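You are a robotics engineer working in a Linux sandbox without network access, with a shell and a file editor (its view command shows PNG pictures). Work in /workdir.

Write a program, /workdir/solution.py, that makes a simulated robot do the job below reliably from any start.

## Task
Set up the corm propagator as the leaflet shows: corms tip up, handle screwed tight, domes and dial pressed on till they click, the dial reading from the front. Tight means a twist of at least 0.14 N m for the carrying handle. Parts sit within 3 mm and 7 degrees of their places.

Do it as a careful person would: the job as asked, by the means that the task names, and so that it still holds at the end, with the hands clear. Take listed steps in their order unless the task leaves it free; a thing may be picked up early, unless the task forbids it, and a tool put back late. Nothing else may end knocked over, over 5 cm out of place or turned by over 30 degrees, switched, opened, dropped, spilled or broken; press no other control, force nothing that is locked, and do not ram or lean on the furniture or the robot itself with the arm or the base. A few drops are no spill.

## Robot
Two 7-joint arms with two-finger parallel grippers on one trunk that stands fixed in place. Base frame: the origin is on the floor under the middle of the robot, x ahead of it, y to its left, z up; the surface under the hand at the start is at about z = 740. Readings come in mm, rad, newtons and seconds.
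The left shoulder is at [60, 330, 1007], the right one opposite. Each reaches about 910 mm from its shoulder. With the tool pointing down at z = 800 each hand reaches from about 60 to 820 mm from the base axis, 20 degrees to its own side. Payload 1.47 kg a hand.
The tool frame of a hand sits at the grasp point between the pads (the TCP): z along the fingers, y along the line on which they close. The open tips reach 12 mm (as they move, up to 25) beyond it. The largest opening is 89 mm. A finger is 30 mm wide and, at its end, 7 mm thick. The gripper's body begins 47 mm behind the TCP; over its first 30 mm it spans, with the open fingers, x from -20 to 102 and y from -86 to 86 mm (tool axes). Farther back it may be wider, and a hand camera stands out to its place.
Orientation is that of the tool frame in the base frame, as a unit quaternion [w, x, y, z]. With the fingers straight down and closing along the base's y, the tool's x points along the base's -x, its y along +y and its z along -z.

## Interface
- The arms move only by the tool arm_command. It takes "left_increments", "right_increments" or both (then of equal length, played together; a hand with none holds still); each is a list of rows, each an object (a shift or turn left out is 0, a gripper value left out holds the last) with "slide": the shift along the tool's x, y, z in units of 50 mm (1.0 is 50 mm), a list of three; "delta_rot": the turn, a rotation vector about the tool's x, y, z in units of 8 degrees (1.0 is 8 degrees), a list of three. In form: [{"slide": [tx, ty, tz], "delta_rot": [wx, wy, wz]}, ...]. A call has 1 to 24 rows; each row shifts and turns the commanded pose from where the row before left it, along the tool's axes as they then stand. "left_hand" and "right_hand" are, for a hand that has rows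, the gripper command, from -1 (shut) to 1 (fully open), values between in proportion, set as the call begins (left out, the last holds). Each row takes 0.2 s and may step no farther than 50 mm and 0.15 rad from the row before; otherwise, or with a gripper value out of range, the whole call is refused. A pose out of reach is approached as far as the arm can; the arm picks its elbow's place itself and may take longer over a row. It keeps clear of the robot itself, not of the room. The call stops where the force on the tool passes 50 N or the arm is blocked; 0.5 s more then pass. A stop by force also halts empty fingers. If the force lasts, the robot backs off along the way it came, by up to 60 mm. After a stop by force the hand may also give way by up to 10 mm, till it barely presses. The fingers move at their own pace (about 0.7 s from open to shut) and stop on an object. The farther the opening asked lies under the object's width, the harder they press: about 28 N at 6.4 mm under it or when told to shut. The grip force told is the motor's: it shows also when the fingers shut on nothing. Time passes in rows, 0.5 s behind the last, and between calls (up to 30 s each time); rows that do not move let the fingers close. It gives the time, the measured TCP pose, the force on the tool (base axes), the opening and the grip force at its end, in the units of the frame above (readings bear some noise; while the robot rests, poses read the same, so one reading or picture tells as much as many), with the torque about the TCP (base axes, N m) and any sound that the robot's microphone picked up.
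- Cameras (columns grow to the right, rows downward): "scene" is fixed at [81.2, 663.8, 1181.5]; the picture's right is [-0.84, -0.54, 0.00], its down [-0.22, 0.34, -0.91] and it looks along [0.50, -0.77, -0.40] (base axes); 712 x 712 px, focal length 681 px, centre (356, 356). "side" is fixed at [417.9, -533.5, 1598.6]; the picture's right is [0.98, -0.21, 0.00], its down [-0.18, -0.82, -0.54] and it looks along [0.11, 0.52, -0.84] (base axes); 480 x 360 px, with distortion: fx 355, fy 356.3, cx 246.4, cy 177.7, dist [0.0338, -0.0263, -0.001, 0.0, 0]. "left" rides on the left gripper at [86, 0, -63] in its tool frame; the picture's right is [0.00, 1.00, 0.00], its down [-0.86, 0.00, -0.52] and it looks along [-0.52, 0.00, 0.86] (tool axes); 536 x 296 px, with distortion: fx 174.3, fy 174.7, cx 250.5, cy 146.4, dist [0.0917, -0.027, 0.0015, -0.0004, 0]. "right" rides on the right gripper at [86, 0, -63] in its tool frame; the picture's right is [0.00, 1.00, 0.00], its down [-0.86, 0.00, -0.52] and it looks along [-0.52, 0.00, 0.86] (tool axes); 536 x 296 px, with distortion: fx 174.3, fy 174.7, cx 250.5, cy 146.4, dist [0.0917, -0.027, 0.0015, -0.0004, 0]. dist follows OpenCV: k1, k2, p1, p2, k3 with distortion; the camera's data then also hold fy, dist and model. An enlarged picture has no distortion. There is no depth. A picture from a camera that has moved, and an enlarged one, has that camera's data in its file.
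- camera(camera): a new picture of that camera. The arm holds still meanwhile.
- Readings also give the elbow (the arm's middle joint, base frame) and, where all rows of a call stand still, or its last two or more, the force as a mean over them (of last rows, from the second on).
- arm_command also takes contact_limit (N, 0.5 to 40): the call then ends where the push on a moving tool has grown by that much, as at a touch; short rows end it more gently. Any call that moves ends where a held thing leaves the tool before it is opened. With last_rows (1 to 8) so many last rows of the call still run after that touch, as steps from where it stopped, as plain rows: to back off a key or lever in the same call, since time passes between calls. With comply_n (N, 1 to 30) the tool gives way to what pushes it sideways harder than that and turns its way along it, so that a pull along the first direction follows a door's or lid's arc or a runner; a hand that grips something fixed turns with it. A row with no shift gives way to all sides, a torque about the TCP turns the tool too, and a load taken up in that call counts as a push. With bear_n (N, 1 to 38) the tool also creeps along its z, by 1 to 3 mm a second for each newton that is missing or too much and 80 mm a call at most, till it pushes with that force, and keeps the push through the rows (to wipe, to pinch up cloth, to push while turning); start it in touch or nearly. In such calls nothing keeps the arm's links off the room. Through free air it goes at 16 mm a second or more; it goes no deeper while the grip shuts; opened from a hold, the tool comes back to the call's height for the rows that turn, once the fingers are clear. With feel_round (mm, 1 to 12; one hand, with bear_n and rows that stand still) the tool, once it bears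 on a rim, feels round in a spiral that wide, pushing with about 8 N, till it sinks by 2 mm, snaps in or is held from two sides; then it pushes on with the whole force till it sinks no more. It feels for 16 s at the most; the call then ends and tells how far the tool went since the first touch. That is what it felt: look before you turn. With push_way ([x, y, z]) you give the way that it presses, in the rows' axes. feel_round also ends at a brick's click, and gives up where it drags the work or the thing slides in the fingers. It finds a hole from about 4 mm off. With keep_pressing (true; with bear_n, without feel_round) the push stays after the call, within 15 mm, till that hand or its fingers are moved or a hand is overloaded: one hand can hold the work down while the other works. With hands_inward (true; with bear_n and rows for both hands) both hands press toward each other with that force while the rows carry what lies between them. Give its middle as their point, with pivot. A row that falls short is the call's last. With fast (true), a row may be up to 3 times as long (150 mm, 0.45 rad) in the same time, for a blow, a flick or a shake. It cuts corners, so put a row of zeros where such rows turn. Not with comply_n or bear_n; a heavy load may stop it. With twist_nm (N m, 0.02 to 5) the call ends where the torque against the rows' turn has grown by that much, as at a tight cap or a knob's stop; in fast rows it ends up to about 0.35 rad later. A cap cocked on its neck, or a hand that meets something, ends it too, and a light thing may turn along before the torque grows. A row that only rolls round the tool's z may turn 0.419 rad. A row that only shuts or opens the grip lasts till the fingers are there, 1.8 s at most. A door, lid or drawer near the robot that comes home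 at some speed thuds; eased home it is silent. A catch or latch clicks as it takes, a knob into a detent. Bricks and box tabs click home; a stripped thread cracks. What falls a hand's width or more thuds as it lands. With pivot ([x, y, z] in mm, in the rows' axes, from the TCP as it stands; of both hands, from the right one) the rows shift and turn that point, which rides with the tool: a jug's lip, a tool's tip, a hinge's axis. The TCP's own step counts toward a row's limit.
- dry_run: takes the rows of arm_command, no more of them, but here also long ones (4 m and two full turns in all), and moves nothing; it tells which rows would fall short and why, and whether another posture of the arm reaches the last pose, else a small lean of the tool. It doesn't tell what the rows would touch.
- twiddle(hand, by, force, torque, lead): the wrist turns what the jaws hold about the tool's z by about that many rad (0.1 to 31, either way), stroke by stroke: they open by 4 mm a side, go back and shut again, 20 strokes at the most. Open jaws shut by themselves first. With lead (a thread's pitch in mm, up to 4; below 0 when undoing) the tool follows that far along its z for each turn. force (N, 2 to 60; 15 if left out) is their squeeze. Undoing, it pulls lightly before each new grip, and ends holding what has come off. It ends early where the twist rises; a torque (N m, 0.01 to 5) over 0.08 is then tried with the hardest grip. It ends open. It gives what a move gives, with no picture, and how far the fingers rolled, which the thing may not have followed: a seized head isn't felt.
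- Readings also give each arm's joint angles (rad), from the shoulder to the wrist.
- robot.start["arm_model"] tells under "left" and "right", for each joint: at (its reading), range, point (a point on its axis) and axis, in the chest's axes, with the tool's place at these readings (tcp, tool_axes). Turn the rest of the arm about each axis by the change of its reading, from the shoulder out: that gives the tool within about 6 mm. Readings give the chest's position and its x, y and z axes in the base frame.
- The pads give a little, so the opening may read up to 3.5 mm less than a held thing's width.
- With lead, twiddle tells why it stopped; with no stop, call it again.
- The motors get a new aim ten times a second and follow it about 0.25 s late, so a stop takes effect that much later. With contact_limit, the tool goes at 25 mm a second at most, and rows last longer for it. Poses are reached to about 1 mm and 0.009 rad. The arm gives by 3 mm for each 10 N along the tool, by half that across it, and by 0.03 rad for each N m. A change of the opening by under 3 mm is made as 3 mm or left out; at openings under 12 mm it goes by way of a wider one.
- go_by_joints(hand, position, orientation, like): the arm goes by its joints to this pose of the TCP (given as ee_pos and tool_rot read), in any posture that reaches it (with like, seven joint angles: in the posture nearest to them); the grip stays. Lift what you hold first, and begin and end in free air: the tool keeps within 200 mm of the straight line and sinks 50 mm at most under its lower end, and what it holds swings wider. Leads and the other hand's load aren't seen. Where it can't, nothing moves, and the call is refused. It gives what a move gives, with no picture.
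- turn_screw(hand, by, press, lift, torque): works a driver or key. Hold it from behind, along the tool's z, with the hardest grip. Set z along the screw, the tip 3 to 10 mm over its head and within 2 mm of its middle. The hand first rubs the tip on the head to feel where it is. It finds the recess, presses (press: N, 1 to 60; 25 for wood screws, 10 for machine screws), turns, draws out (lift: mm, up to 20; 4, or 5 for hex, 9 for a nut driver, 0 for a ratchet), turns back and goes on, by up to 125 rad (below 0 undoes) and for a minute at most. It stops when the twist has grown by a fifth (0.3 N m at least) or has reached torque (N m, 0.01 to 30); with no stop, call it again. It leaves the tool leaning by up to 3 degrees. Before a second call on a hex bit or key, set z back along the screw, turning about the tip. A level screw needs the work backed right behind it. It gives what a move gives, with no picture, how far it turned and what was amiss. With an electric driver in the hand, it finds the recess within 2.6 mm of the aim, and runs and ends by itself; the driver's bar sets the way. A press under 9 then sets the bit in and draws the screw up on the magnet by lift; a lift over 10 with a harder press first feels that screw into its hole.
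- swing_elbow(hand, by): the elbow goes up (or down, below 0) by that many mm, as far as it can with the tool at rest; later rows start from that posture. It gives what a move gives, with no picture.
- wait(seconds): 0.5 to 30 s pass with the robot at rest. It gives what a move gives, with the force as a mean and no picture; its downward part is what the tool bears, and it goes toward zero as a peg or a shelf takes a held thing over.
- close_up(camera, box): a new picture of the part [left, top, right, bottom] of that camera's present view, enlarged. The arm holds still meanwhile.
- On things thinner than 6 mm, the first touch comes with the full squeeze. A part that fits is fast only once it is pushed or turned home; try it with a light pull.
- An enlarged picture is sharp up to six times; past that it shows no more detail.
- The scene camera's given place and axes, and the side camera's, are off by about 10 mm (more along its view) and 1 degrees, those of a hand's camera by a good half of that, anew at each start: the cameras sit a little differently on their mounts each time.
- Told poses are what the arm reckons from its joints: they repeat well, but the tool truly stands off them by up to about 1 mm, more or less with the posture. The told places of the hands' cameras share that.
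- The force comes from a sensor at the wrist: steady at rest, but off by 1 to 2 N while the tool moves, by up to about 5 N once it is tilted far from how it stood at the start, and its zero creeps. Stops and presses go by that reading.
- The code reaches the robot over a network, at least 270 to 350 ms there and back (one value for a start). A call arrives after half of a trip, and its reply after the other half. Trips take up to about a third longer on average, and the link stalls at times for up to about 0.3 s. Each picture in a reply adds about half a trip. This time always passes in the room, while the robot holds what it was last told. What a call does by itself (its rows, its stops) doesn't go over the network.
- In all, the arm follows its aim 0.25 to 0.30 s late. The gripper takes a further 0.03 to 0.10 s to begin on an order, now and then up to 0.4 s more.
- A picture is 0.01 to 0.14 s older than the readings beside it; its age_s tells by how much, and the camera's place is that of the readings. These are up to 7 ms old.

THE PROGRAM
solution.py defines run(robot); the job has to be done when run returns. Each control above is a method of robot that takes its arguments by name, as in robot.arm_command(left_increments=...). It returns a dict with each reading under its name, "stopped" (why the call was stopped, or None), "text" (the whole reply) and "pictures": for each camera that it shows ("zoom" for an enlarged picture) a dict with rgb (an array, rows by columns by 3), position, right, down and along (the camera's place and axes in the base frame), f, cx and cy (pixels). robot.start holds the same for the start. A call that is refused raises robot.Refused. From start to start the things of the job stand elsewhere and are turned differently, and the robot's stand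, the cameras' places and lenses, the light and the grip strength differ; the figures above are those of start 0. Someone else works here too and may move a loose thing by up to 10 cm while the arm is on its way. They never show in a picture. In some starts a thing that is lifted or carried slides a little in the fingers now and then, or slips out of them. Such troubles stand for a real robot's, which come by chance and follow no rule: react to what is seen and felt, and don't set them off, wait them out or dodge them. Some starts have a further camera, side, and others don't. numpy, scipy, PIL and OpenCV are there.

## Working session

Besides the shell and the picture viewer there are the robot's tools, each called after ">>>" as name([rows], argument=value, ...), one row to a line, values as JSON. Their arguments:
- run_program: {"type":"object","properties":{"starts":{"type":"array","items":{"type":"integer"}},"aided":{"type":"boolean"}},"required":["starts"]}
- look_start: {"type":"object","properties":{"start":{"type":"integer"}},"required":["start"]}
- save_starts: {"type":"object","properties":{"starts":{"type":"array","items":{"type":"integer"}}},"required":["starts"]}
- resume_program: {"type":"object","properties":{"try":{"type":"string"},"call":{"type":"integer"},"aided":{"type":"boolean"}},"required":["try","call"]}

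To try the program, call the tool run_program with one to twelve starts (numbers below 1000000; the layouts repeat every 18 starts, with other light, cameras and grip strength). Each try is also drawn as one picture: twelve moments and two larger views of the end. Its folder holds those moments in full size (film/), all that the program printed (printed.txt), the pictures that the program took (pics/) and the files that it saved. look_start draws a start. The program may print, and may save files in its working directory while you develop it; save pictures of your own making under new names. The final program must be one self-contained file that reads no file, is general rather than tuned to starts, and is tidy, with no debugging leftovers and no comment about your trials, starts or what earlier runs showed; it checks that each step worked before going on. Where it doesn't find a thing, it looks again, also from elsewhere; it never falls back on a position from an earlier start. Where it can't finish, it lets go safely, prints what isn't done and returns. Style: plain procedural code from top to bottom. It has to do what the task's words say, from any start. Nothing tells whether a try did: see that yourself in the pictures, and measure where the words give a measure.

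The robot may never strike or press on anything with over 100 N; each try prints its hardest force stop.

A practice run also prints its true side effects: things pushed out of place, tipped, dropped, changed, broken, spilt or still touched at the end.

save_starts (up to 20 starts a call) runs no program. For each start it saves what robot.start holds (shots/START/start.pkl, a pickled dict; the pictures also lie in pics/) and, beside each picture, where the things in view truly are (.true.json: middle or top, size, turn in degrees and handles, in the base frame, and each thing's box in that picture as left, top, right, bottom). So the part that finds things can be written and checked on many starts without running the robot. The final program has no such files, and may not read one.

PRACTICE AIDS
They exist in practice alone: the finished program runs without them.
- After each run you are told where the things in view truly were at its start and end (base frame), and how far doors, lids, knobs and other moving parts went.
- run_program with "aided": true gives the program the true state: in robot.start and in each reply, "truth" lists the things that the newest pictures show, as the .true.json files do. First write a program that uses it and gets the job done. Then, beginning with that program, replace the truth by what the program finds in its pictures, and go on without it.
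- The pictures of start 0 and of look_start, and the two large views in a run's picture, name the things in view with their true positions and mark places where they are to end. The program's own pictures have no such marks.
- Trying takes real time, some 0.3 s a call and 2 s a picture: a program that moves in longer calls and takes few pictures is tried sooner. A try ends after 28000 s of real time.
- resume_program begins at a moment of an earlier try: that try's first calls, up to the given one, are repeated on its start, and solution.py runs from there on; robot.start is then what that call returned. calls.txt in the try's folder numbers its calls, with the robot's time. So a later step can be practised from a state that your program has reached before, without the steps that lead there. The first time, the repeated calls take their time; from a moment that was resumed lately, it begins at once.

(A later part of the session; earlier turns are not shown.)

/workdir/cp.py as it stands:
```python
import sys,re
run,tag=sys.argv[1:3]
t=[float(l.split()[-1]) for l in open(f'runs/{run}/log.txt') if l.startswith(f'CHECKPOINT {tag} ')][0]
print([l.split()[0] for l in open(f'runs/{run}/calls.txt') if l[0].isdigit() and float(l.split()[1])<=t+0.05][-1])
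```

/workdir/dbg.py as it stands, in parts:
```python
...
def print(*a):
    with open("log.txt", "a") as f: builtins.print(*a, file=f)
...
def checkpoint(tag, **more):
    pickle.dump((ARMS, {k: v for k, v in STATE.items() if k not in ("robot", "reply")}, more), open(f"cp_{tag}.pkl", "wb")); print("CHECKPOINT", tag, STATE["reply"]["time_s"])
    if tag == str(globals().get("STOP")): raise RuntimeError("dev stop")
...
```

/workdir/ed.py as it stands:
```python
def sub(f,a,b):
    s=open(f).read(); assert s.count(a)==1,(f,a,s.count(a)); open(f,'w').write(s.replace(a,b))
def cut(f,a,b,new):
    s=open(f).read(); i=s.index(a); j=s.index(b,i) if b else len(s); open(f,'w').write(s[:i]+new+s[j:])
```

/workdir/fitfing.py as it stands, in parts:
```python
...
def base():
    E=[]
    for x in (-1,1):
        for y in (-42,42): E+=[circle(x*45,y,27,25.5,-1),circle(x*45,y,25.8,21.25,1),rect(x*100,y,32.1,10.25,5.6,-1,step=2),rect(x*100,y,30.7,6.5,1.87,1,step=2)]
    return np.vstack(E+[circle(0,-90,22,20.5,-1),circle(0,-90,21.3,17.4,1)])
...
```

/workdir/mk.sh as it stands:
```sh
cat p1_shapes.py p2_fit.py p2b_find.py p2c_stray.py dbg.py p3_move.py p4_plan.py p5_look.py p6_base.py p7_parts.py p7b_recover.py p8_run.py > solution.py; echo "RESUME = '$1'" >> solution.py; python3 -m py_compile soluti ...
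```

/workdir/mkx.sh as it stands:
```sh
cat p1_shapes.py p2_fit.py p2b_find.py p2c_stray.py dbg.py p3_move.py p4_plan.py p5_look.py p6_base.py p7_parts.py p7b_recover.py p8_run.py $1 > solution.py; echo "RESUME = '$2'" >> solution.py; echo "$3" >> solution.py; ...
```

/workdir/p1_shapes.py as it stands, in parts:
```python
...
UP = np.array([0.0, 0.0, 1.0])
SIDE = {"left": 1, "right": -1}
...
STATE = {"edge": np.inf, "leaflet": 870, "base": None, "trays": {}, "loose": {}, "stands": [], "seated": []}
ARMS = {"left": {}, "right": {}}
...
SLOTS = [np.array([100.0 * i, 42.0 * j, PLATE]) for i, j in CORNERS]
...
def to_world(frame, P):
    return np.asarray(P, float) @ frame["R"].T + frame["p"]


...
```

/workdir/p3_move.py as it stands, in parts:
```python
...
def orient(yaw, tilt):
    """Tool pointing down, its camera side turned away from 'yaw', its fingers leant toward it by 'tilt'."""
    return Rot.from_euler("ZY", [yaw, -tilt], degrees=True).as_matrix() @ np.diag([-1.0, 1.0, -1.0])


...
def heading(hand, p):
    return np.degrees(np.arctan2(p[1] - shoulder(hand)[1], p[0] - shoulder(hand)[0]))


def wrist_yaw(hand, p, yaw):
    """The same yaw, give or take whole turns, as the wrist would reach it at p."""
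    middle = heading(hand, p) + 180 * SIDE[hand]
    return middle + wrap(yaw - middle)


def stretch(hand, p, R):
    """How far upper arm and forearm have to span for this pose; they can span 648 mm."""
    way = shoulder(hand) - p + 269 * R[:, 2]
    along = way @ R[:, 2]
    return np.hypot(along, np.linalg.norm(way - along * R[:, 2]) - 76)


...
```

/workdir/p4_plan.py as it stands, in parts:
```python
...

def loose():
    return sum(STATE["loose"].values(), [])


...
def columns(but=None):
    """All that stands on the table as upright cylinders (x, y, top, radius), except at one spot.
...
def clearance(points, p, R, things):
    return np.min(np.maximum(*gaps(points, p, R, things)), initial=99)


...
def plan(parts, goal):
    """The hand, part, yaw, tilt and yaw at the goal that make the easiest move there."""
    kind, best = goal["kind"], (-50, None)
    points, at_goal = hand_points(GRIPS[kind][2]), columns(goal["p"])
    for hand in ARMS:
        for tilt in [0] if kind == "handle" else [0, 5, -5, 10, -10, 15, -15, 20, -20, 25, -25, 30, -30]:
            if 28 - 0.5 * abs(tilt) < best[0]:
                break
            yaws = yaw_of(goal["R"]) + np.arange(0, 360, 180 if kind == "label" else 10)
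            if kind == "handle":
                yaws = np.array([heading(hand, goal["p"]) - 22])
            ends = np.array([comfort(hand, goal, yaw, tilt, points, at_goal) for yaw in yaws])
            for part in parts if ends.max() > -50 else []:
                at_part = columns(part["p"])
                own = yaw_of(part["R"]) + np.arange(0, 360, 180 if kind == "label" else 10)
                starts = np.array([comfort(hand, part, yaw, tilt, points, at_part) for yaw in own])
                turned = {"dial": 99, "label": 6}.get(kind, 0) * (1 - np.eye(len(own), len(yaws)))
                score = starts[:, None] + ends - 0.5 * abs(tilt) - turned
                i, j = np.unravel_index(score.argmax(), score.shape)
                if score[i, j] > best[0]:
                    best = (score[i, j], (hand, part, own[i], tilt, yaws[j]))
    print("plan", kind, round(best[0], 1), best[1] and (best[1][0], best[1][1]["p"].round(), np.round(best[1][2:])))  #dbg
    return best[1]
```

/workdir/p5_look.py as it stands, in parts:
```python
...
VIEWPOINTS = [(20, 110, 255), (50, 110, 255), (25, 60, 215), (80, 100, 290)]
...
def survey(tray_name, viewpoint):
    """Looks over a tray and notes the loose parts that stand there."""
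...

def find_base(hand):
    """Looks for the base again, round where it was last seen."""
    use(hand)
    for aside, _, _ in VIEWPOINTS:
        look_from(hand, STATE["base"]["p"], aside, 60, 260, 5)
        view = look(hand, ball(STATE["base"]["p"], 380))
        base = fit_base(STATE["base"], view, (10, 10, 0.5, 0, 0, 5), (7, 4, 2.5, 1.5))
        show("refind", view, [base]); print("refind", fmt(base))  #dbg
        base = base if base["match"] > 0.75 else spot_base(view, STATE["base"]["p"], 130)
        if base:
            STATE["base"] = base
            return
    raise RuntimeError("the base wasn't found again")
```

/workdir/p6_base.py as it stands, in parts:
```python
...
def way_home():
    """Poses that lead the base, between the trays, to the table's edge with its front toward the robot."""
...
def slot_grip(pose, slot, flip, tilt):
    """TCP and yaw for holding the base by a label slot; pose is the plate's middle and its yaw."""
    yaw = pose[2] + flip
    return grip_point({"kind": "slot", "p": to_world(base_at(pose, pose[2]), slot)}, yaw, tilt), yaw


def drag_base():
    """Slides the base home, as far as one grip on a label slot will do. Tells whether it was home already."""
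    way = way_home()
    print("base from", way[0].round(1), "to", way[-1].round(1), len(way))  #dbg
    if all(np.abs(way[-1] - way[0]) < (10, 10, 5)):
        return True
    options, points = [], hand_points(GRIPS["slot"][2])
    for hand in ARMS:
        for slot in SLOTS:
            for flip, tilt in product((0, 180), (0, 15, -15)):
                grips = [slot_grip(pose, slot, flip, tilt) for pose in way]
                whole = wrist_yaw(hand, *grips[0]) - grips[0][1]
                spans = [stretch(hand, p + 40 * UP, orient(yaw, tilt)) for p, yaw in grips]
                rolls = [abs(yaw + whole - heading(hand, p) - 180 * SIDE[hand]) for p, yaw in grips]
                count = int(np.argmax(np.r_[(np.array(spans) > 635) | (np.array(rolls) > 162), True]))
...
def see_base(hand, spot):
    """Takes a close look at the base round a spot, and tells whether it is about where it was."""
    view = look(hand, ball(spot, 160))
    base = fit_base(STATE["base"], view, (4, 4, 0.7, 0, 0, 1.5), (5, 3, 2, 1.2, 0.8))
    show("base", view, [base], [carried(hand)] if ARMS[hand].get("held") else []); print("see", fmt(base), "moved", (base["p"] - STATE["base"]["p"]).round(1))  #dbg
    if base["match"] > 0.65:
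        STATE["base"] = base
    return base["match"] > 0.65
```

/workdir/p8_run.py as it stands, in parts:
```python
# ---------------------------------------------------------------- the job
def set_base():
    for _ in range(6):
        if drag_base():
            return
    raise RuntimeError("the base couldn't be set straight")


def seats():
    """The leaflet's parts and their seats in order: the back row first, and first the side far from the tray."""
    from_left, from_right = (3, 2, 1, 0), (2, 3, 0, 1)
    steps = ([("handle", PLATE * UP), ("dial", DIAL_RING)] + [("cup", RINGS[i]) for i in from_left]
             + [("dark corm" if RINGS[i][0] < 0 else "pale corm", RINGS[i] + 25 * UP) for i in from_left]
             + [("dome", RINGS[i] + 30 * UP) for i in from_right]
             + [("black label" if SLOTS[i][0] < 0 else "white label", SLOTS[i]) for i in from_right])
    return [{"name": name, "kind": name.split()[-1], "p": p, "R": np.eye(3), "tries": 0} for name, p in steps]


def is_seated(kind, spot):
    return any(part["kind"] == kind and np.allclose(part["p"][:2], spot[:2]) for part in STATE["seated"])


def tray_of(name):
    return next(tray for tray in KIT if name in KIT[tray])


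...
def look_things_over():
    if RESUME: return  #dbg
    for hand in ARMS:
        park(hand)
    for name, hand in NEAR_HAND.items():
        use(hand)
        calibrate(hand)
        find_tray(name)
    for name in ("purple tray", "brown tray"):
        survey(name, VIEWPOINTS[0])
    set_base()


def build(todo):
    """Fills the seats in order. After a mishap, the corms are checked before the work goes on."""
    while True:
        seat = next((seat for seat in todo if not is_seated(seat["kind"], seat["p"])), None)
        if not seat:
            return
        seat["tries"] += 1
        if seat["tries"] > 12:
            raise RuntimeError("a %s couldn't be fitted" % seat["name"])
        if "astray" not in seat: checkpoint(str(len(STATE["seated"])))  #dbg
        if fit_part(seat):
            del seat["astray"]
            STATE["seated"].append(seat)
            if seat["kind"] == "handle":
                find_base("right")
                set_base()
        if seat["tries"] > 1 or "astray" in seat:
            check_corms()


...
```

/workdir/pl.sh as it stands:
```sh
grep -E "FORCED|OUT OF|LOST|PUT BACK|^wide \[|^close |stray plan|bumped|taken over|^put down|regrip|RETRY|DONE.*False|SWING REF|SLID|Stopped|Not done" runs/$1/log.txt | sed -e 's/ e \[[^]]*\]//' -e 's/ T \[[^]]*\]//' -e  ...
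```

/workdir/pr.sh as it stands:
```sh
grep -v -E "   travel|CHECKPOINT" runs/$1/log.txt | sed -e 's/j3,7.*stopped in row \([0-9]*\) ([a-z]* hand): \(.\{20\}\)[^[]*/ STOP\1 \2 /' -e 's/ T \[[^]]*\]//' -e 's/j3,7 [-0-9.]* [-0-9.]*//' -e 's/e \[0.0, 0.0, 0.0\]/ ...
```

>>> resume_program(try="runs/047_start59", call=428)

```text
start 59: the program ran to its end; ended at 1217 s after 123 calls; force stops 0; side effects: none; picture: runs/048_start59/film.png
truly, at the start (base frame, mm): propagator base middle [676.0, 135.0, 756.0], turned -84.0 degrees; green cup middle [677.0, 465.0, 762.0], turned -90.0 degrees; dark corm middle [585.0, 498.0, 761.0], turned -90.0 degrees; black corm label middle [560.0, -85.0, 769.0], turned -90.0 degrees; green cup middle [677.0, 375.0, 762.0], turned -90.0 degrees; pale corm middle [585.0, 446.0, 761.0], turned -90.0 degrees; white corm label middle [603.0, -85.0, 769.0], turned -90.0 degrees; green cup middle [760.0, 465.0, 762.0], turned -90.0 degrees; dark corm middle [585.0, 342.0, 761.0], turned -90.0 degrees; black corm label middle [560.0, -150.0, 769.0], turned -90.0 degrees; green cup middle [781.0, 325.0, 762.0], turned -28.0 degrees; pale corm middle [585.0, 394.0, 761.0], turned -90.0 degrees; white corm label middle [603.0, -150.0, 769.0], turned -90.0 degrees; clear dome middle [685.0, -103.0, 770.0], turned -77.0 degrees; clear dome middle [677.0, -205.0, 770.0], turned -90.0 degrees; clear dome middle [760.0, -115.0, 770.0], turned -90.0 degrees
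truly, at the end (base frame, mm): propagator base middle [573.0, 98.0, 756.0], turned -90.0 degrees; green cup middle [629.0, 143.0, 774.0], turned 100.0 degrees; dark corm middle [585.0, 498.0, 761.0], turned -90.0 degrees; black corm label middle [560.0, -85.0, 769.0], turned -90.0 degrees; green cup middle [630.0, 53.0, 774.0], turned 10.0 degrees; pale corm middle [629.0, 53.0, 798.0], turned -21.0 degrees; white corm label middle [603.0, -85.0, 769.0], turned -90.0 degrees; green cup middle [547.0, 54.0, 774.0], turned -45.0 degrees; dark corm middle [629.0, 144.0, 798.0], turned 68.0 degrees; black corm label middle [560.0, -150.0, 769.0], turned -90.0 degrees; green cup middle [546.0, 143.0, 774.0], turned -129.0 degrees; pale corm middle [547.0, 54.0, 798.0], turned 54.0 degrees; white corm label middle [603.0, -150.0, 769.0], turned -90.0 degrees; clear dome middle [685.0, -103.0, 770.0], turned -77.0 degrees; clear dome middle [677.0, -205.0, 770.0], turned -90.0 degrees; clear dome middle [760.0, -115.0, 770.0], turned -90.0 degrees
```

```bash
cd /workdir; sh pr.sh 048_start59 | grep -v -E "swing|route" | cut -c1-200; ls runs/048_start59/*.jpg | xargs -n1 basename | tr '\n' ' '
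```

```text
    missing {'pale corm': 1}
all on tray: False
===== pale corm [ 45. -42.  41.] 952.9
wide [([572.0, 491.0, 769.0], 66, 0.09, 0.65), ([572.0, 492.0, 769.0], 64, 0.08, 0.67), ([574.0, 490.0, 766.0], 59, 0.08, 0.69)]
close corm [559.27, 486.11, 760.75] yaw -66.62 lean 68.92 match 0.44/175 score 0.04 
wide [([579.0, 437.0, 752.0], 87, 0.05, 0.8), ([577.0, 337.0, 751.0], 94, 0.05, 0.76), ([579.0, 390.0, 756.0], 122, 0.06, 0.69)]
wide [([625.0, 48.0, 803.0], 94, 0.06, 0.79), ([620.0, 57.0, 812.0], 13, 0.07, 0.66), ([621.0, 57.0, 811.0], 16, 0.06, 0.66)]
wide [([674.0, -24.0, 758.0], 71, 0.05, 0.69), ([664.0, -29.0, 757.0], 71, 0.06, 0.61), ([661.0, -30.0, 756.0], 71, 0.06, 0.56)]
close corm [625.82, 62.55, 802.27] yaw 20.83 lean 96.38 match 0.84/178 score 0.08 
close corm [589.85, 396.84, 747.87] yaw 137.16 lean 43.01 match 0.88/150 score 0.16 
stray plan {'way': 'top', 'p': [567.3, 383.1, 777.5], 'yaw': 31.3, 'tilt': 33.0, 'slant': -10, 'spin': 111.2, 'width': 15.7, 'gap': 28, 'spare': 1, 'skew': 0.0, 'goal_yaw': 190.0, 
   shut 1175.8 [566.7, 382.4, 777.7] e [-0.6, -0.7, 0.2] yaw 31.3 F [0.4, 0.4, -1.0] gap 15.7 27.9   []
see base [588.18, 98.44, 739.81] yaw -90.04 lean 0.00 match 0.68/626 moved [ 0.5  0.1 -0.1]
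near cup [546.98, 53.52, 755.8] yaw -90.04 lean 0.00 match 0.99/126 off [ 0.8  0.1 -0. ] 
   lower [0.6 0.1 0.8] 1204.3 [547.2, 53.4, 822.2]  yaw 190.3 F [0.5, 0.4, -0.3] gap 15.7 27.6  STOP13 the force on the too []
DONE pale corm corm [547.11, 53.71, 780.59] yaw -90.04 lean 0.38 match 1.00/37 off [ 1.   0.2 -0.2] twist 0.0 True 
Stopped: dev stop
Not done: dark corm, dome, dome, dome, dome, black label, white label, black label, white label
d001_survey.jpg d002_wide.jpg d003_wide.jpg d004_wide.jpg d005_close.jpg d006_close.jpg d007_close.jpg d008_wide.jpg d009_wide.jpg d010_wide.jpg d011_wide.jpg d012_wide.jpg d013_wide.jpg d014_wide.jpg d015_wide.jpg d016_wide.jpg d017_close.jpg d018_close.jpg d019_close.jpg d020_close.jpg d021_close.jpg d022_close.jpg d023_base.jpg d024_seat.jpg d025_done.jpg 
```

```bash
cd /workdir; python3 - <<'EOF'
import glob,re,numpy as np,collections
d=collections.defaultdict(list)
for f in sorted(glob.glob("runs/02[7-9]*/log.txt")+glob.glob("runs/04[67]*/log.txt")):
    s=f.split("/")[1]
    for l in open(f):
        m=re.match(r'(see|refind|cal|near|brown tray|purple tray) (\w+) .*match ([0-9.]+)/',l)
        if m: d[m[1]+" "+m[2]].append((float(m[3]),s[-2:]))
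        m=re.match(r'(left|right) mount .* ([0-9.]+)$',l)
        if m: d["mount"].append((float(m[2]),s[-2:]))
        m=re.match(r'(brown|purple) tray .*/\d+ ([0-9.]+) ',l)
        if m: d["trayscore"].append((round(float(m[2]),2),s[-2:]))
        m=re.match(r'spot \[(.*)\] base',l)
        if m:
            v=max(eval(m[1]),key=lambda t:t[0]*t[1]); d["spot score"].append((v[0],s[-2:])); d["spot match"].append((v[1],s[-2:]))
for k,v in d.items(): print(k,len(v),"median",np.median([a for a,_ in v]),sorted(v)[:14])
EOF
grep -h -E "weak|missing" runs/04[67]*/log.txt | cut -c1-150 | sort | uniq -c | sort -rn | head -20
```

```text
mount 306 median 1.0 [(0.96, '18'), (0.96, '18'), (0.96, '18'), (0.96, '18'), (0.96, '22'), (0.97, '22'), (0.97, '22'), (0.97, '22'), (0.98, '27'), (0.98, '27'), (0.98, '27'), (0.98, '27'), (0.99, '24'), (0.99, '24')]
spot score 146 median 0.76 [(0.17, '53'), (0.19, '53'), (0.22, '53'), (0.24, '53'), (0.49, '58'), (0.5, '52'), (0.5, '57'), (0.51, '56'), (0.51, '57'), (0.53, '57'), (0.54, '55'), (0.55, '26'), (0.56, '26'), (0.57, '26')]
spot match 146 median 0.825 [(0.31, '47'), (0.31, '53'), (0.32, '53'), (0.39, '53'), (0.39, '56'), (0.47, '26'), (0.49, '26'), (0.5, '26'), (0.5, '26'), (0.51, '26'), (0.51, '26'), (0.51, '26'), (0.52, '26'), (0.52, '26')]
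cal base 76 median 0.98 [(0.92, '52'), (0.95, '29'), (0.96, '18'), (0.96, '20'), (0.96, '24'), (0.96, '24'), (0.96, '26'), (0.96, '26'), (0.96, '29'), (0.96, '38'), (0.96, '49'), (0.96, '52'), (0.96, '54'), (0.96, '56')]
brown tray tray 38 median 0.915 [(0.79, '33'), (0.81, '34'), (0.82, '24'), (0.82, '38'), (0.82, '56'), (0.83, '26'), (0.83, '46'), (0.85, '26'), (0.85, '27'), (0.85, '50'), (0.86, '36'), (0.87, '33'), (0.88, '58'), (0.89, '29')]
trayscore 76 median 0.79 [(0.64, '53'), (0.68, '21'), (0.69, '57'), (0.71, '20'), (0.71, '22'), (0.71, '56'), (0.72, '27'), (0.72, '38'), (0.73, '27'), (0.73, '47'), (0.73, '49'), (0.73, '54'), (0.75, '26'), (0.75, '50')]
purple tray tray 38 median 0.95 [(0.86, '38'), (0.88, '27'), (0.88, '49'), (0.89, '18'), (0.89, '37'), (0.89, '54'), (0.9, '48'), (0.92, '24'), (0.92, '27'), (0.92, '50'), (0.93, '20'), (0.93, '32'), (0.93, '56'), (0.94, '29')]
see base 895 median 0.81 [(0.2, '50'), (0.24, '49'), (0.26, '26'), (0.28, '26'), (0.32, '53'), (0.33, '26'), (0.35, '26'), (0.35, '26'), (0.4, '26'), (0.58, '26'), (0.58, '26'), (0.59, '26'), (0.59, '26'), (0.6, '26')]
refind base 141 median 0.86 [(0.25, '26'), (0.25, '53'), (0.27, '26'), (0.27, '49'), (0.29, '53'), (0.3, '50'), (0.3, '53'), (0.3, '53'), (0.31, '29'), (0.37, '27'), (0.37, '29'), (0.37, '47'), (0.52, '26'), (0.65, '27')]
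near base 533 median 0.78 [(0.61, '21'), (0.61, '47'), (0.61, '54'), (0.63, '38'), (0.64, '26'), (0.64, '54'), (0.65, '26'), (0.65, '26'), (0.65, '49'), (0.66, '23'), (0.66, '26'), (0.66, '34'), (0.67, '26'), (0.67, '26')]
near cup 285 median 0.99 [(0.92, '50'), (0.93, '25'), (0.93, '53'), (0.94, '20'), (0.94, '26'), (0.94, '26'), (0.94, '32'), (0.95, '23'), (0.95, '23'), (0.95, '26'), (0.95, '28'), (0.95, '28'), (0.95, '33'), (0.95, '37')]
      2     weak [('dome', [577.0, -305.0, 744.0], 0.56)]
      2     missing {'dome': 1}
      1     weak [('dome', [760.0, -355.0, 744.0], 0.57)]
      1     weak [('dome', [712.0, -405.0, 744.0], 0.55)]
      1     weak [('dome', [711.0, -405.0, 744.0], 0.57), ('dome', [628.0, -405.0, 744.0], 0.54)]
      1     weak [('dome', [711.0, -405.0, 744.0], 0.55), ('dome', [628.0, -405.0, 744.0], 0.53)]
      1     weak [('dome', [711.0, -404.0, 744.0], 0.55), ('dome', [627.0, -405.0, 744.0], 0.5)]
      1     weak [('dome', [710.0, -405.0, 744.0], 0.56), ('dome', [627.0, -405.0, 744.0], 0.55)]
      1     weak [('dome', [676.0, -355.0, 744.0], 0.57)]
      1     weak [('dome', [659.0, -355.0, 744.0], 0.57)]
      1     weak [('dome', [659.0, -355.0, 744.0], 0.56), ('dome', [576.0, -355.0, 744.0], 0.56)]
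      1     weak [('dome', [659.0, -265.0, 744.0], 0.57), ('dome', [676.0, -349.0, 744.0], 0.56)]
      1     weak [('dome', [658.0, -264.0, 744.0], 0.57), ('dome', [675.0, -349.0, 744.0], 0.53)]
      1     weak [('dome', [627.0, -405.0, 744.0], 0.56), ('dome', [711.0, -406.0, 744.0], 0.56)]
      1     weak [('dome', [627.0, -405.0, 744.0], 0.55), ('dome', [711.0, -404.0, 744.0], 0.53)]
      1     weak [('dome', [604.0, -345.0, 744.0], 0.53), ('dome', [676.0, -349.0, 744.0], 0.53)]
      1     weak [('dome', [577.0, -305.0, 744.0], 0.58)]
      1     weak [('dome', [577.0, -305.0, 744.0], 0.54)]
      1     weak [('dome', [577.0, -256.0, 744.0], 0.56)]
      1     weak [('dome', [576.0, -356.0, 744.0], 0.57), ('dome', [659.0, -356.0, 744.0], 0.55)]
```

```bash
cd /workdir; python3 - <<'EOF'
import glob,re,numpy as np,collections
v=[]
for f in sorted(glob.glob("runs/02[7-9]*/log.txt")+glob.glob("runs/04[67]*/log.txt")):
    s=f.split("/")[1]; cur=""
    if s.endswith("26"): continue
    for l in open(f):
        if l.startswith("====="): cur=l[6:].split("[")[0]
        m=re.match(r'see base .*match ([0-9.]+)/(\d+) moved (.*)',l)
        if m: v.append((float(m[1]),s,cur,m[2],m[3]))
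print(np.percentile([a[0] for a in v],[1,2,5,10,25,50]))
for a in sorted(v)[:22]: print(a)
EOF
grep -B3 -A8 "match 0.2[04]/.*moved" runs/046_start50/log.txt runs/046_start49/log.txt | grep -v -E "travel|swing" | cut -c1-190 | sed 's/runs.046_start//'
```

```text
[0.65 0.69 0.72 0.74 0.78 0.82]
(0.2, '046_start50', '', '257', '[-0.3 -0.1 -0.2]')
(0.24, '046_start49', '', '283', '[-1.4 -1.1 -0.6]')
(0.32, '047_start53', 'pale corm ', '696', '[ 0.6 -2.4  1.9]')
(0.63, '047_start57', 'black label ', '411', '[-0.4 -0.7 -1.4]')
(0.64, '028_start25', 'white label ', '261', '[0.7 0.9 0. ]')
(0.65, '028_start34', 'black label ', '317', '[ 0.4 -0.6 -0. ]')
(0.65, '047_start55', 'white label ', '449', '[-0.6  1.  -0.4]')
(0.65, '047_start57', 'black label ', '419', '[-0.5 -0.7 -1.1]')
(0.66, '028_start28', 'white label ', '284', '[-0.2 -0.   0.1]')
(0.67, '047_start57', 'black label ', '419', '[-0.4 -0.9 -1.2]')
(0.68, '028_start33', 'white label ', '383', '[ 0.4  0.7 -0.4]')
(0.68, '029_start37', 'white label ', '288', '[0.1 0.5 0.6]')
(0.68, '046_start48', 'white label ', '273', '[ 1.2 -0.3 -0.6]')
(0.69, '027_start19', 'black label ', '389', '[ 0.2 -0.9 -1.2]')
(0.69, '028_start25', 'white label ', '267', '[ 0.3  0.5 -0.8]')
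(0.7, '028_start24', 'cup ', '277', '[-1.1 -0.8 -0.3]')
(0.7, '028_start35', 'white label ', '332', '[0.2 0.1 0.3]')
(0.7, '029_start27', 'white label ', '358', '[-0.6  1.2 -1. ]')
(0.7, '029_start37', 'dome ', '767', '[ 0.1 -0.3  0.4]')
(0.7, '046_start46', 'dome ', '869', '[-0.4  0.1  0.7]')
(0.7, '047_start52', 'white label ', '486', '[ 0.6 -0.5 -1.2]')
(0.7, '047_start54', 'dome ', '913', '[-0.9 -0.   1.8]')
50/log.txt:see base [603.88, -27.36, 737.81] yaw 80.33 lean 0.00 match 0.20/257 moved [-0.3 -0.1 -0.2]
50/log.txt-refind base [605.12, -26.86, 737.65] yaw 78.72 lean 0.00 match 0.30/640
50/log.txt-spot [(0.79, 0.93), (0.51, 0.31), (0.48, 0.26)] base [633.06, -22.1, 738.58] yaw 82.01 lean 0.00 match 0.93/640
50/log.txt-turning room 14.039754053744787
50/log.txt-base from [647.9 -24.2  82. ] to [537.6   0.  -90. ] 41
50/log.txt-drag 41 right [-100.  -42.   16.] 180 0
--
49/log.txt:see base [654.43, 79.48, 737.55] yaw -99.60 lean 0.00 match 0.24/283 moved [-1.4 -1.1 -0.6]
49/log.txt-refind base [656.05, 80.71, 737.29] yaw -98.44 lean 0.00 match 0.27/640
49/log.txt-spot [(0.81, 0.92), (0.47, 0.33), (0.45, 0.33)] base [720.0, 63.4, 740.41] yaw -98.22 lean 0.00 match 0.92/640
49/log.txt-base from [705.2  65.5 -98.2] to [560.   45.3 -90. ] 14
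49/log.txt-drag 14 left [-100.  -42.   16.] 0 0
```

```bash
cd /workdir; for s in 52 54 55 56 57 58; do grep -E "^refind|^spot" runs/047_start$s/log.txt | tail -1 | cut -c1-120; done; cat > /tmp/e1.py <<'EOF'
from ed import *
f="p6_base.py"
sub(f, '''    if base["match"] > 0.65:
        STATE["base"] = base
    return base["match"] > 0.65''', '''    if base["match"] > 0.53:
        STATE["base"] = base
    return base["match"] > 0.53''')
sub(f, '''def drag_base():
    """Slides the base home, as far as one grip on a label slot will do. Tells whether it was home already."""
    way = way_home()
    print("base from", way[0].round(1), "to", way[-1].round(1), len(way))  #dbg
    if all(np.abs(way[-1] - way[0]) < (10, 10, 5)):
        return True
''', '''def drag_base(way):
    """Slides the base along the way, as far as one grip on an empty label slot will do."""
    print("base from", way[0].round(1), "to", way[-1].round(1), len(way))  #dbg
''')
sub(f, '''    for hand in ARMS:
        for slot in SLOTS:
            for flip, tilt in product((0, 180), (0, 15, -15)):
                grips = [slot_grip(pose, slot, flip, tilt) for pose in way]
                whole = wrist_yaw(hand, *grips[0]) - grips[0][1]
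                spans = [stretch(hand, p + 40 * UP, orient(yaw, tilt)) for p, yaw in grips]
                rolls = [abs(yaw + whole - heading(hand, p) - 180 * SIDE[hand]) for p, yaw in grips]
                count = int(np.argmax(np.r_[(np.array(spans) > 635) | (np.array(rolls) > 162), True]))
                things = columns(to_world(STATE["base"], slot))
                if count > 1 and clearance(points, grips[0][0], orient(grips[0][1], tilt), things) > 4:
                    options.append((count - max(spans[:count]) / 1000 - abs(tilt) / 20, count, hand, slot, flip, tilt))
''', '''    empty = [slot for slot in SLOTS if not is_seated("label", slot)]
    for hand, slot, flip, tilt in product(ARMS, empty, (0, 180), (0, 15, -15)):
        grips = [slot_grip(pose, slot, flip, tilt) for pose in way]
        whole = wrist_yaw(hand, *grips[0]) - grips[0][1]
        spans = [stretch(hand, p + 40 * UP, orient(yaw, tilt)) for p, yaw in grips]
        rolls = [abs(yaw + whole - heading(hand, p) - 180 * SIDE[hand]) for p, yaw in grips]
        count = int(np.argmax(np.r_[(np.array(spans) > 635) | (np.array(rolls) > 162), True]))
        things = columns(to_world(STATE["base"], slot))
        if count > 1 and clearance(points, grips[0][0], orient(grips[0][1], tilt), things) > 4:
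            options.append((count - max(spans[:count]) / 1000 - abs(tilt) / 20, count, hand, slot, flip, tilt))
''')
sub(f, '''    find_base(hand)
    return False
''', '''    find_base(hand)


def set_base(leeway):
    """Slides the base home, unless it is there within that many mm and half as many degrees."""
    for _ in range(6):
        way = way_home()
        if all(np.abs(way[-1] - way[0]) < leeway * np.array([1, 1, 0.5])):
            return
        drag_base(way)
    raise RuntimeError("the base couldn't be set straight")
''')
f="p8_run.py"
cut(f, "def set_base():", "def seats():", "")
cut(f, "def is_seated(", "def tray_of(", "")
sub("p4_plan.py", '''def loose():''', '''def is_seated(kind, spot):
    return any(part["kind"] == kind and np.allclose(part["p"][:2], spot[:2]) for part in STATE["seated"])


def loose():''')
sub(f, '''        survey(name, VIEWPOINTS[0])
    set_base()
''', '''        survey(name, VIEWPOINTS[0])
    set_base(10)
''')
sub(f, '''                find_base("right")
                set_base()
''', '''                find_base("right")
                set_base(10)
''')
sub(f, '''        if "astray" not in seat: checkpoint(str(len(STATE["seated"])))  #dbg
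''', '''        if "astray" not in seat:
            checkpoint(str(len(STATE["seated"])))  #dbg
            set_base(30)
''')
sub("p5_look.py", '''base = base if base["match"] > 0.75 else spot_base''', '''base = base if base["match"] > 0.62 else spot_base''')
EOF
PYTHONPATH=. python3 /tmp/e1.py; sh mk.sh; tail -75 p8_run.py
```

```text
spot [(0.5, 0.66), (0.38, 0.41), (0.38, 0.42)] base [556.11, -3.64, 741.02] yaw -91.42 lean 0.00 match 0.66/1704
refind base [548.22, -0.73, 739.77] yaw -91.16 lean 0.00 match 0.75/1702
spot [(0.54, 0.67), (0.41, 0.46), (0.4, 0.43)] base [535.15, 49.56, 741.13] yaw -91.06 lean 0.00 match 0.67/1690
spot [(0.51, 0.69), (0.4, 0.41), (0.39, 0.4)] base [556.95, 2.38, 740.19] yaw -89.87 lean 0.00 match 0.69/1712
spot [(0.51, 0.68), (0.39, 0.38), (0.36, 0.42)] base [575.83, -51.17, 741.01] yaw -90.69 lean 0.00 match 0.68/1730
spot [(0.49, 0.66), (0.36, 0.43), (0.36, 0.39)] base [612.18, -4.48, 740.39] yaw -91.32 lean 0.00 match 0.66/1705
        if all_on_tray(seat["name"]):
            del seat["astray"]
        return False
    if seat["kind"] == "handle" and not tighten(hand):
        raise RuntimeError("the handle isn't tight")
    let_go(hand)
    seat["astray"] = ARMS[hand]["p"]
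    if seat["kind"] == "handle" or in_seat(hand, seat):
        return True
    if seat["kind"] in CLICKING:
        print("A %s clicked home, but the picture doesn't show it straight." % seat["name"])
    return seat["kind"] in CLICKING


def look_things_over():
    if RESUME: return  #dbg
    for hand in ARMS:
        park(hand)
    for name, hand in NEAR_HAND.items():
        use(hand)
        calibrate(hand)
        find_tray(name)
    for name in ("purple tray", "brown tray"):
        survey(name, VIEWPOINTS[0])
    set_base(10)


def build(todo):
    """Fills the seats in order. After a mishap, the corms are checked before the work goes on."""
    while True:
        seat = next((seat for seat in todo if not is_seated(seat["kind"], seat["p"])), None)
        if not seat:
            return
        seat["tries"] += 1
        if seat["tries"] > 12:
            raise RuntimeError("a %s couldn't be fitted" % seat["name"])
        if "astray" not in seat:
            checkpoint(str(len(STATE["seated"])))  #dbg
            set_base(30)
        if fit_part(seat):
            del seat["astray"]
            STATE["seated"].append(seat)
            if seat["kind"] == "handle":
                find_base("right")
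                set_base(10)
        if seat["tries"] > 1 or "astray" in seat:
            check_corms()


def clear_hands():
    """Sets down whatever is still held and takes both hands away from the work."""
    for hand in ARMS:
        if "held" in ARMS[hand]:
            use(hand)
            put_down(hand)
    for hand in ARMS:
        park(hand)


def run(robot):
    begin(robot)
    todo = seats()
    if "ASTRAY" in globals(): todo[len(STATE["seated"])]["astray"] = np.array(ASTRAY, float)  #dbg
    try:
        look_things_over()
        build(todo)
        find_base("right")
        print("The propagator is set up.")
    except (RuntimeError, robot.Refused) as trouble:
        print("Stopped:", trouble)
        print("Not done:", ", ".join(seat["name"] for seat in todo if not is_seated(seat["kind"], seat["p"])))
    try:
        clear_hands()
    except robot.Refused as trouble:
        print("The hands couldn't be parked:", trouble)
```

```bash
cd /workdir; python3 - <<'EOF'
from ed import *
sub("p8_run.py", '''        if "astray" not in seat:
            checkpoint(str(len(STATE["seated"])))  #dbg
            set_base(30)
''', '''        if "astray" not in seat: checkpoint(str(len(STATE["seated"])))  #dbg
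        set_base(30)
''')
EOF
cat > x31.py <<'EOF'
def look_things_over():
    way = way_home()
    drag_base(np.linspace(way[0], way[0] + (70, 10, 14), 10))
EOF
sh mkx.sh x31.py 047_start52/cp_12.pkl "STOP=15"; python3 cp.py 047_start52 12
```

```text
417
```

>>> resume_program(try="runs/047_start52", call=417)

```text
start 52: the program ran to its end; ended at 1185 s after 123 calls; force stops 0; side effects: none; picture: runs/049_start52/film.png
truly, at the start (base frame, mm): propagator base middle [612.0, -25.0, 756.0], turned -88.0 degrees; green cup middle [576.0, 303.0, 762.0], turned -90.0 degrees; dark corm middle [484.0, 335.0, 761.0], turned -90.0 degrees; black corm label middle [460.0, -235.0, 769.0], turned -90.0 degrees; green cup middle [577.0, 213.0, 762.0], turned -90.0 degrees; pale corm middle [484.0, 283.0, 761.0], turned -90.0 degrees; white corm label middle [503.0, -235.0, 769.0], turned -90.0 degrees; green cup middle [659.0, 303.0, 762.0], turned -90.0 degrees; dark corm middle [485.0, 179.0, 761.0], turned -90.0 degrees; black corm label middle [460.0, -300.0, 769.0], turned -90.0 degrees; green cup middle [646.0, 193.0, 762.0], turned 27.0 degrees; pale corm middle [485.0, 231.0, 761.0], turned -90.0 degrees; white corm label middle [503.0, -300.0, 769.0], turned -90.0 degrees; clear dome middle [579.0, -254.0, 770.0], turned 77.0 degrees; clear dome middle [595.0, -344.0, 770.0], turned 97.0 degrees; clear dome middle [660.0, -265.0, 770.0], turned -90.0 degrees
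truly, at the end (base frame, mm): propagator base middle [546.0, -1.0, 756.0], turned -87.0 degrees; green cup middle [523.0, -47.0, 774.0], turned -65.0 degrees; dark corm middle [518.0, 43.0, 798.0], turned -56.0 degrees; black corm label middle [460.0, -235.0, 769.0], turned -90.0 degrees; green cup middle [606.0, -42.0, 774.0], turned 25.0 degrees; pale corm middle [524.0, -47.0, 798.0], turned -134.0 degrees; white corm label middle [503.0, -235.0, 769.0], turned -90.0 degrees; green cup middle [601.0, 47.0, 774.0], turned 113.0 degrees; dark corm middle [601.0, 46.0, 798.0], turned 163.0 degrees; black corm label middle [596.0, 102.0, 781.0], turned -87.0 degrees; green cup middle [517.0, 43.0, 774.0], turned 100.0 degrees; pale corm middle [607.0, -41.0, 798.0], turned 5.0 degrees; white corm label middle [503.0, -300.0, 769.0], turned -90.0 degrees; clear dome middle [606.0, -42.0, 812.0], turned 91.0 degrees; clear dome middle [517.0, 43.0, 812.0], turned 114.0 degrees; clear dome middle [601.0, 47.0, 812.0], turned -58.0 degrees
```

```bash
cd /workdir; sh mk.sh; cat > ck.sh <<'EOF'
for d in runs/$1_start*; do s=$(basename $d); echo "== $s $(grep -c 'is set up' $d/log.txt) dial $(grep '^DONE dial' $d/log.txt | sed 's/.*twist//' | tr '\n' ' ')"; sh pl.sh $s ${2:-130} ${3:-14} | grep -v -E "^wide|SLID \[ *-?[0-2]\.[0-9]* +-?[0-2]\.[0-9]* +-?[0-2]\.[0-9]* *\]"; grep "clicked home" $d/log.txt; done
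EOF
```

```text
(no output)
```

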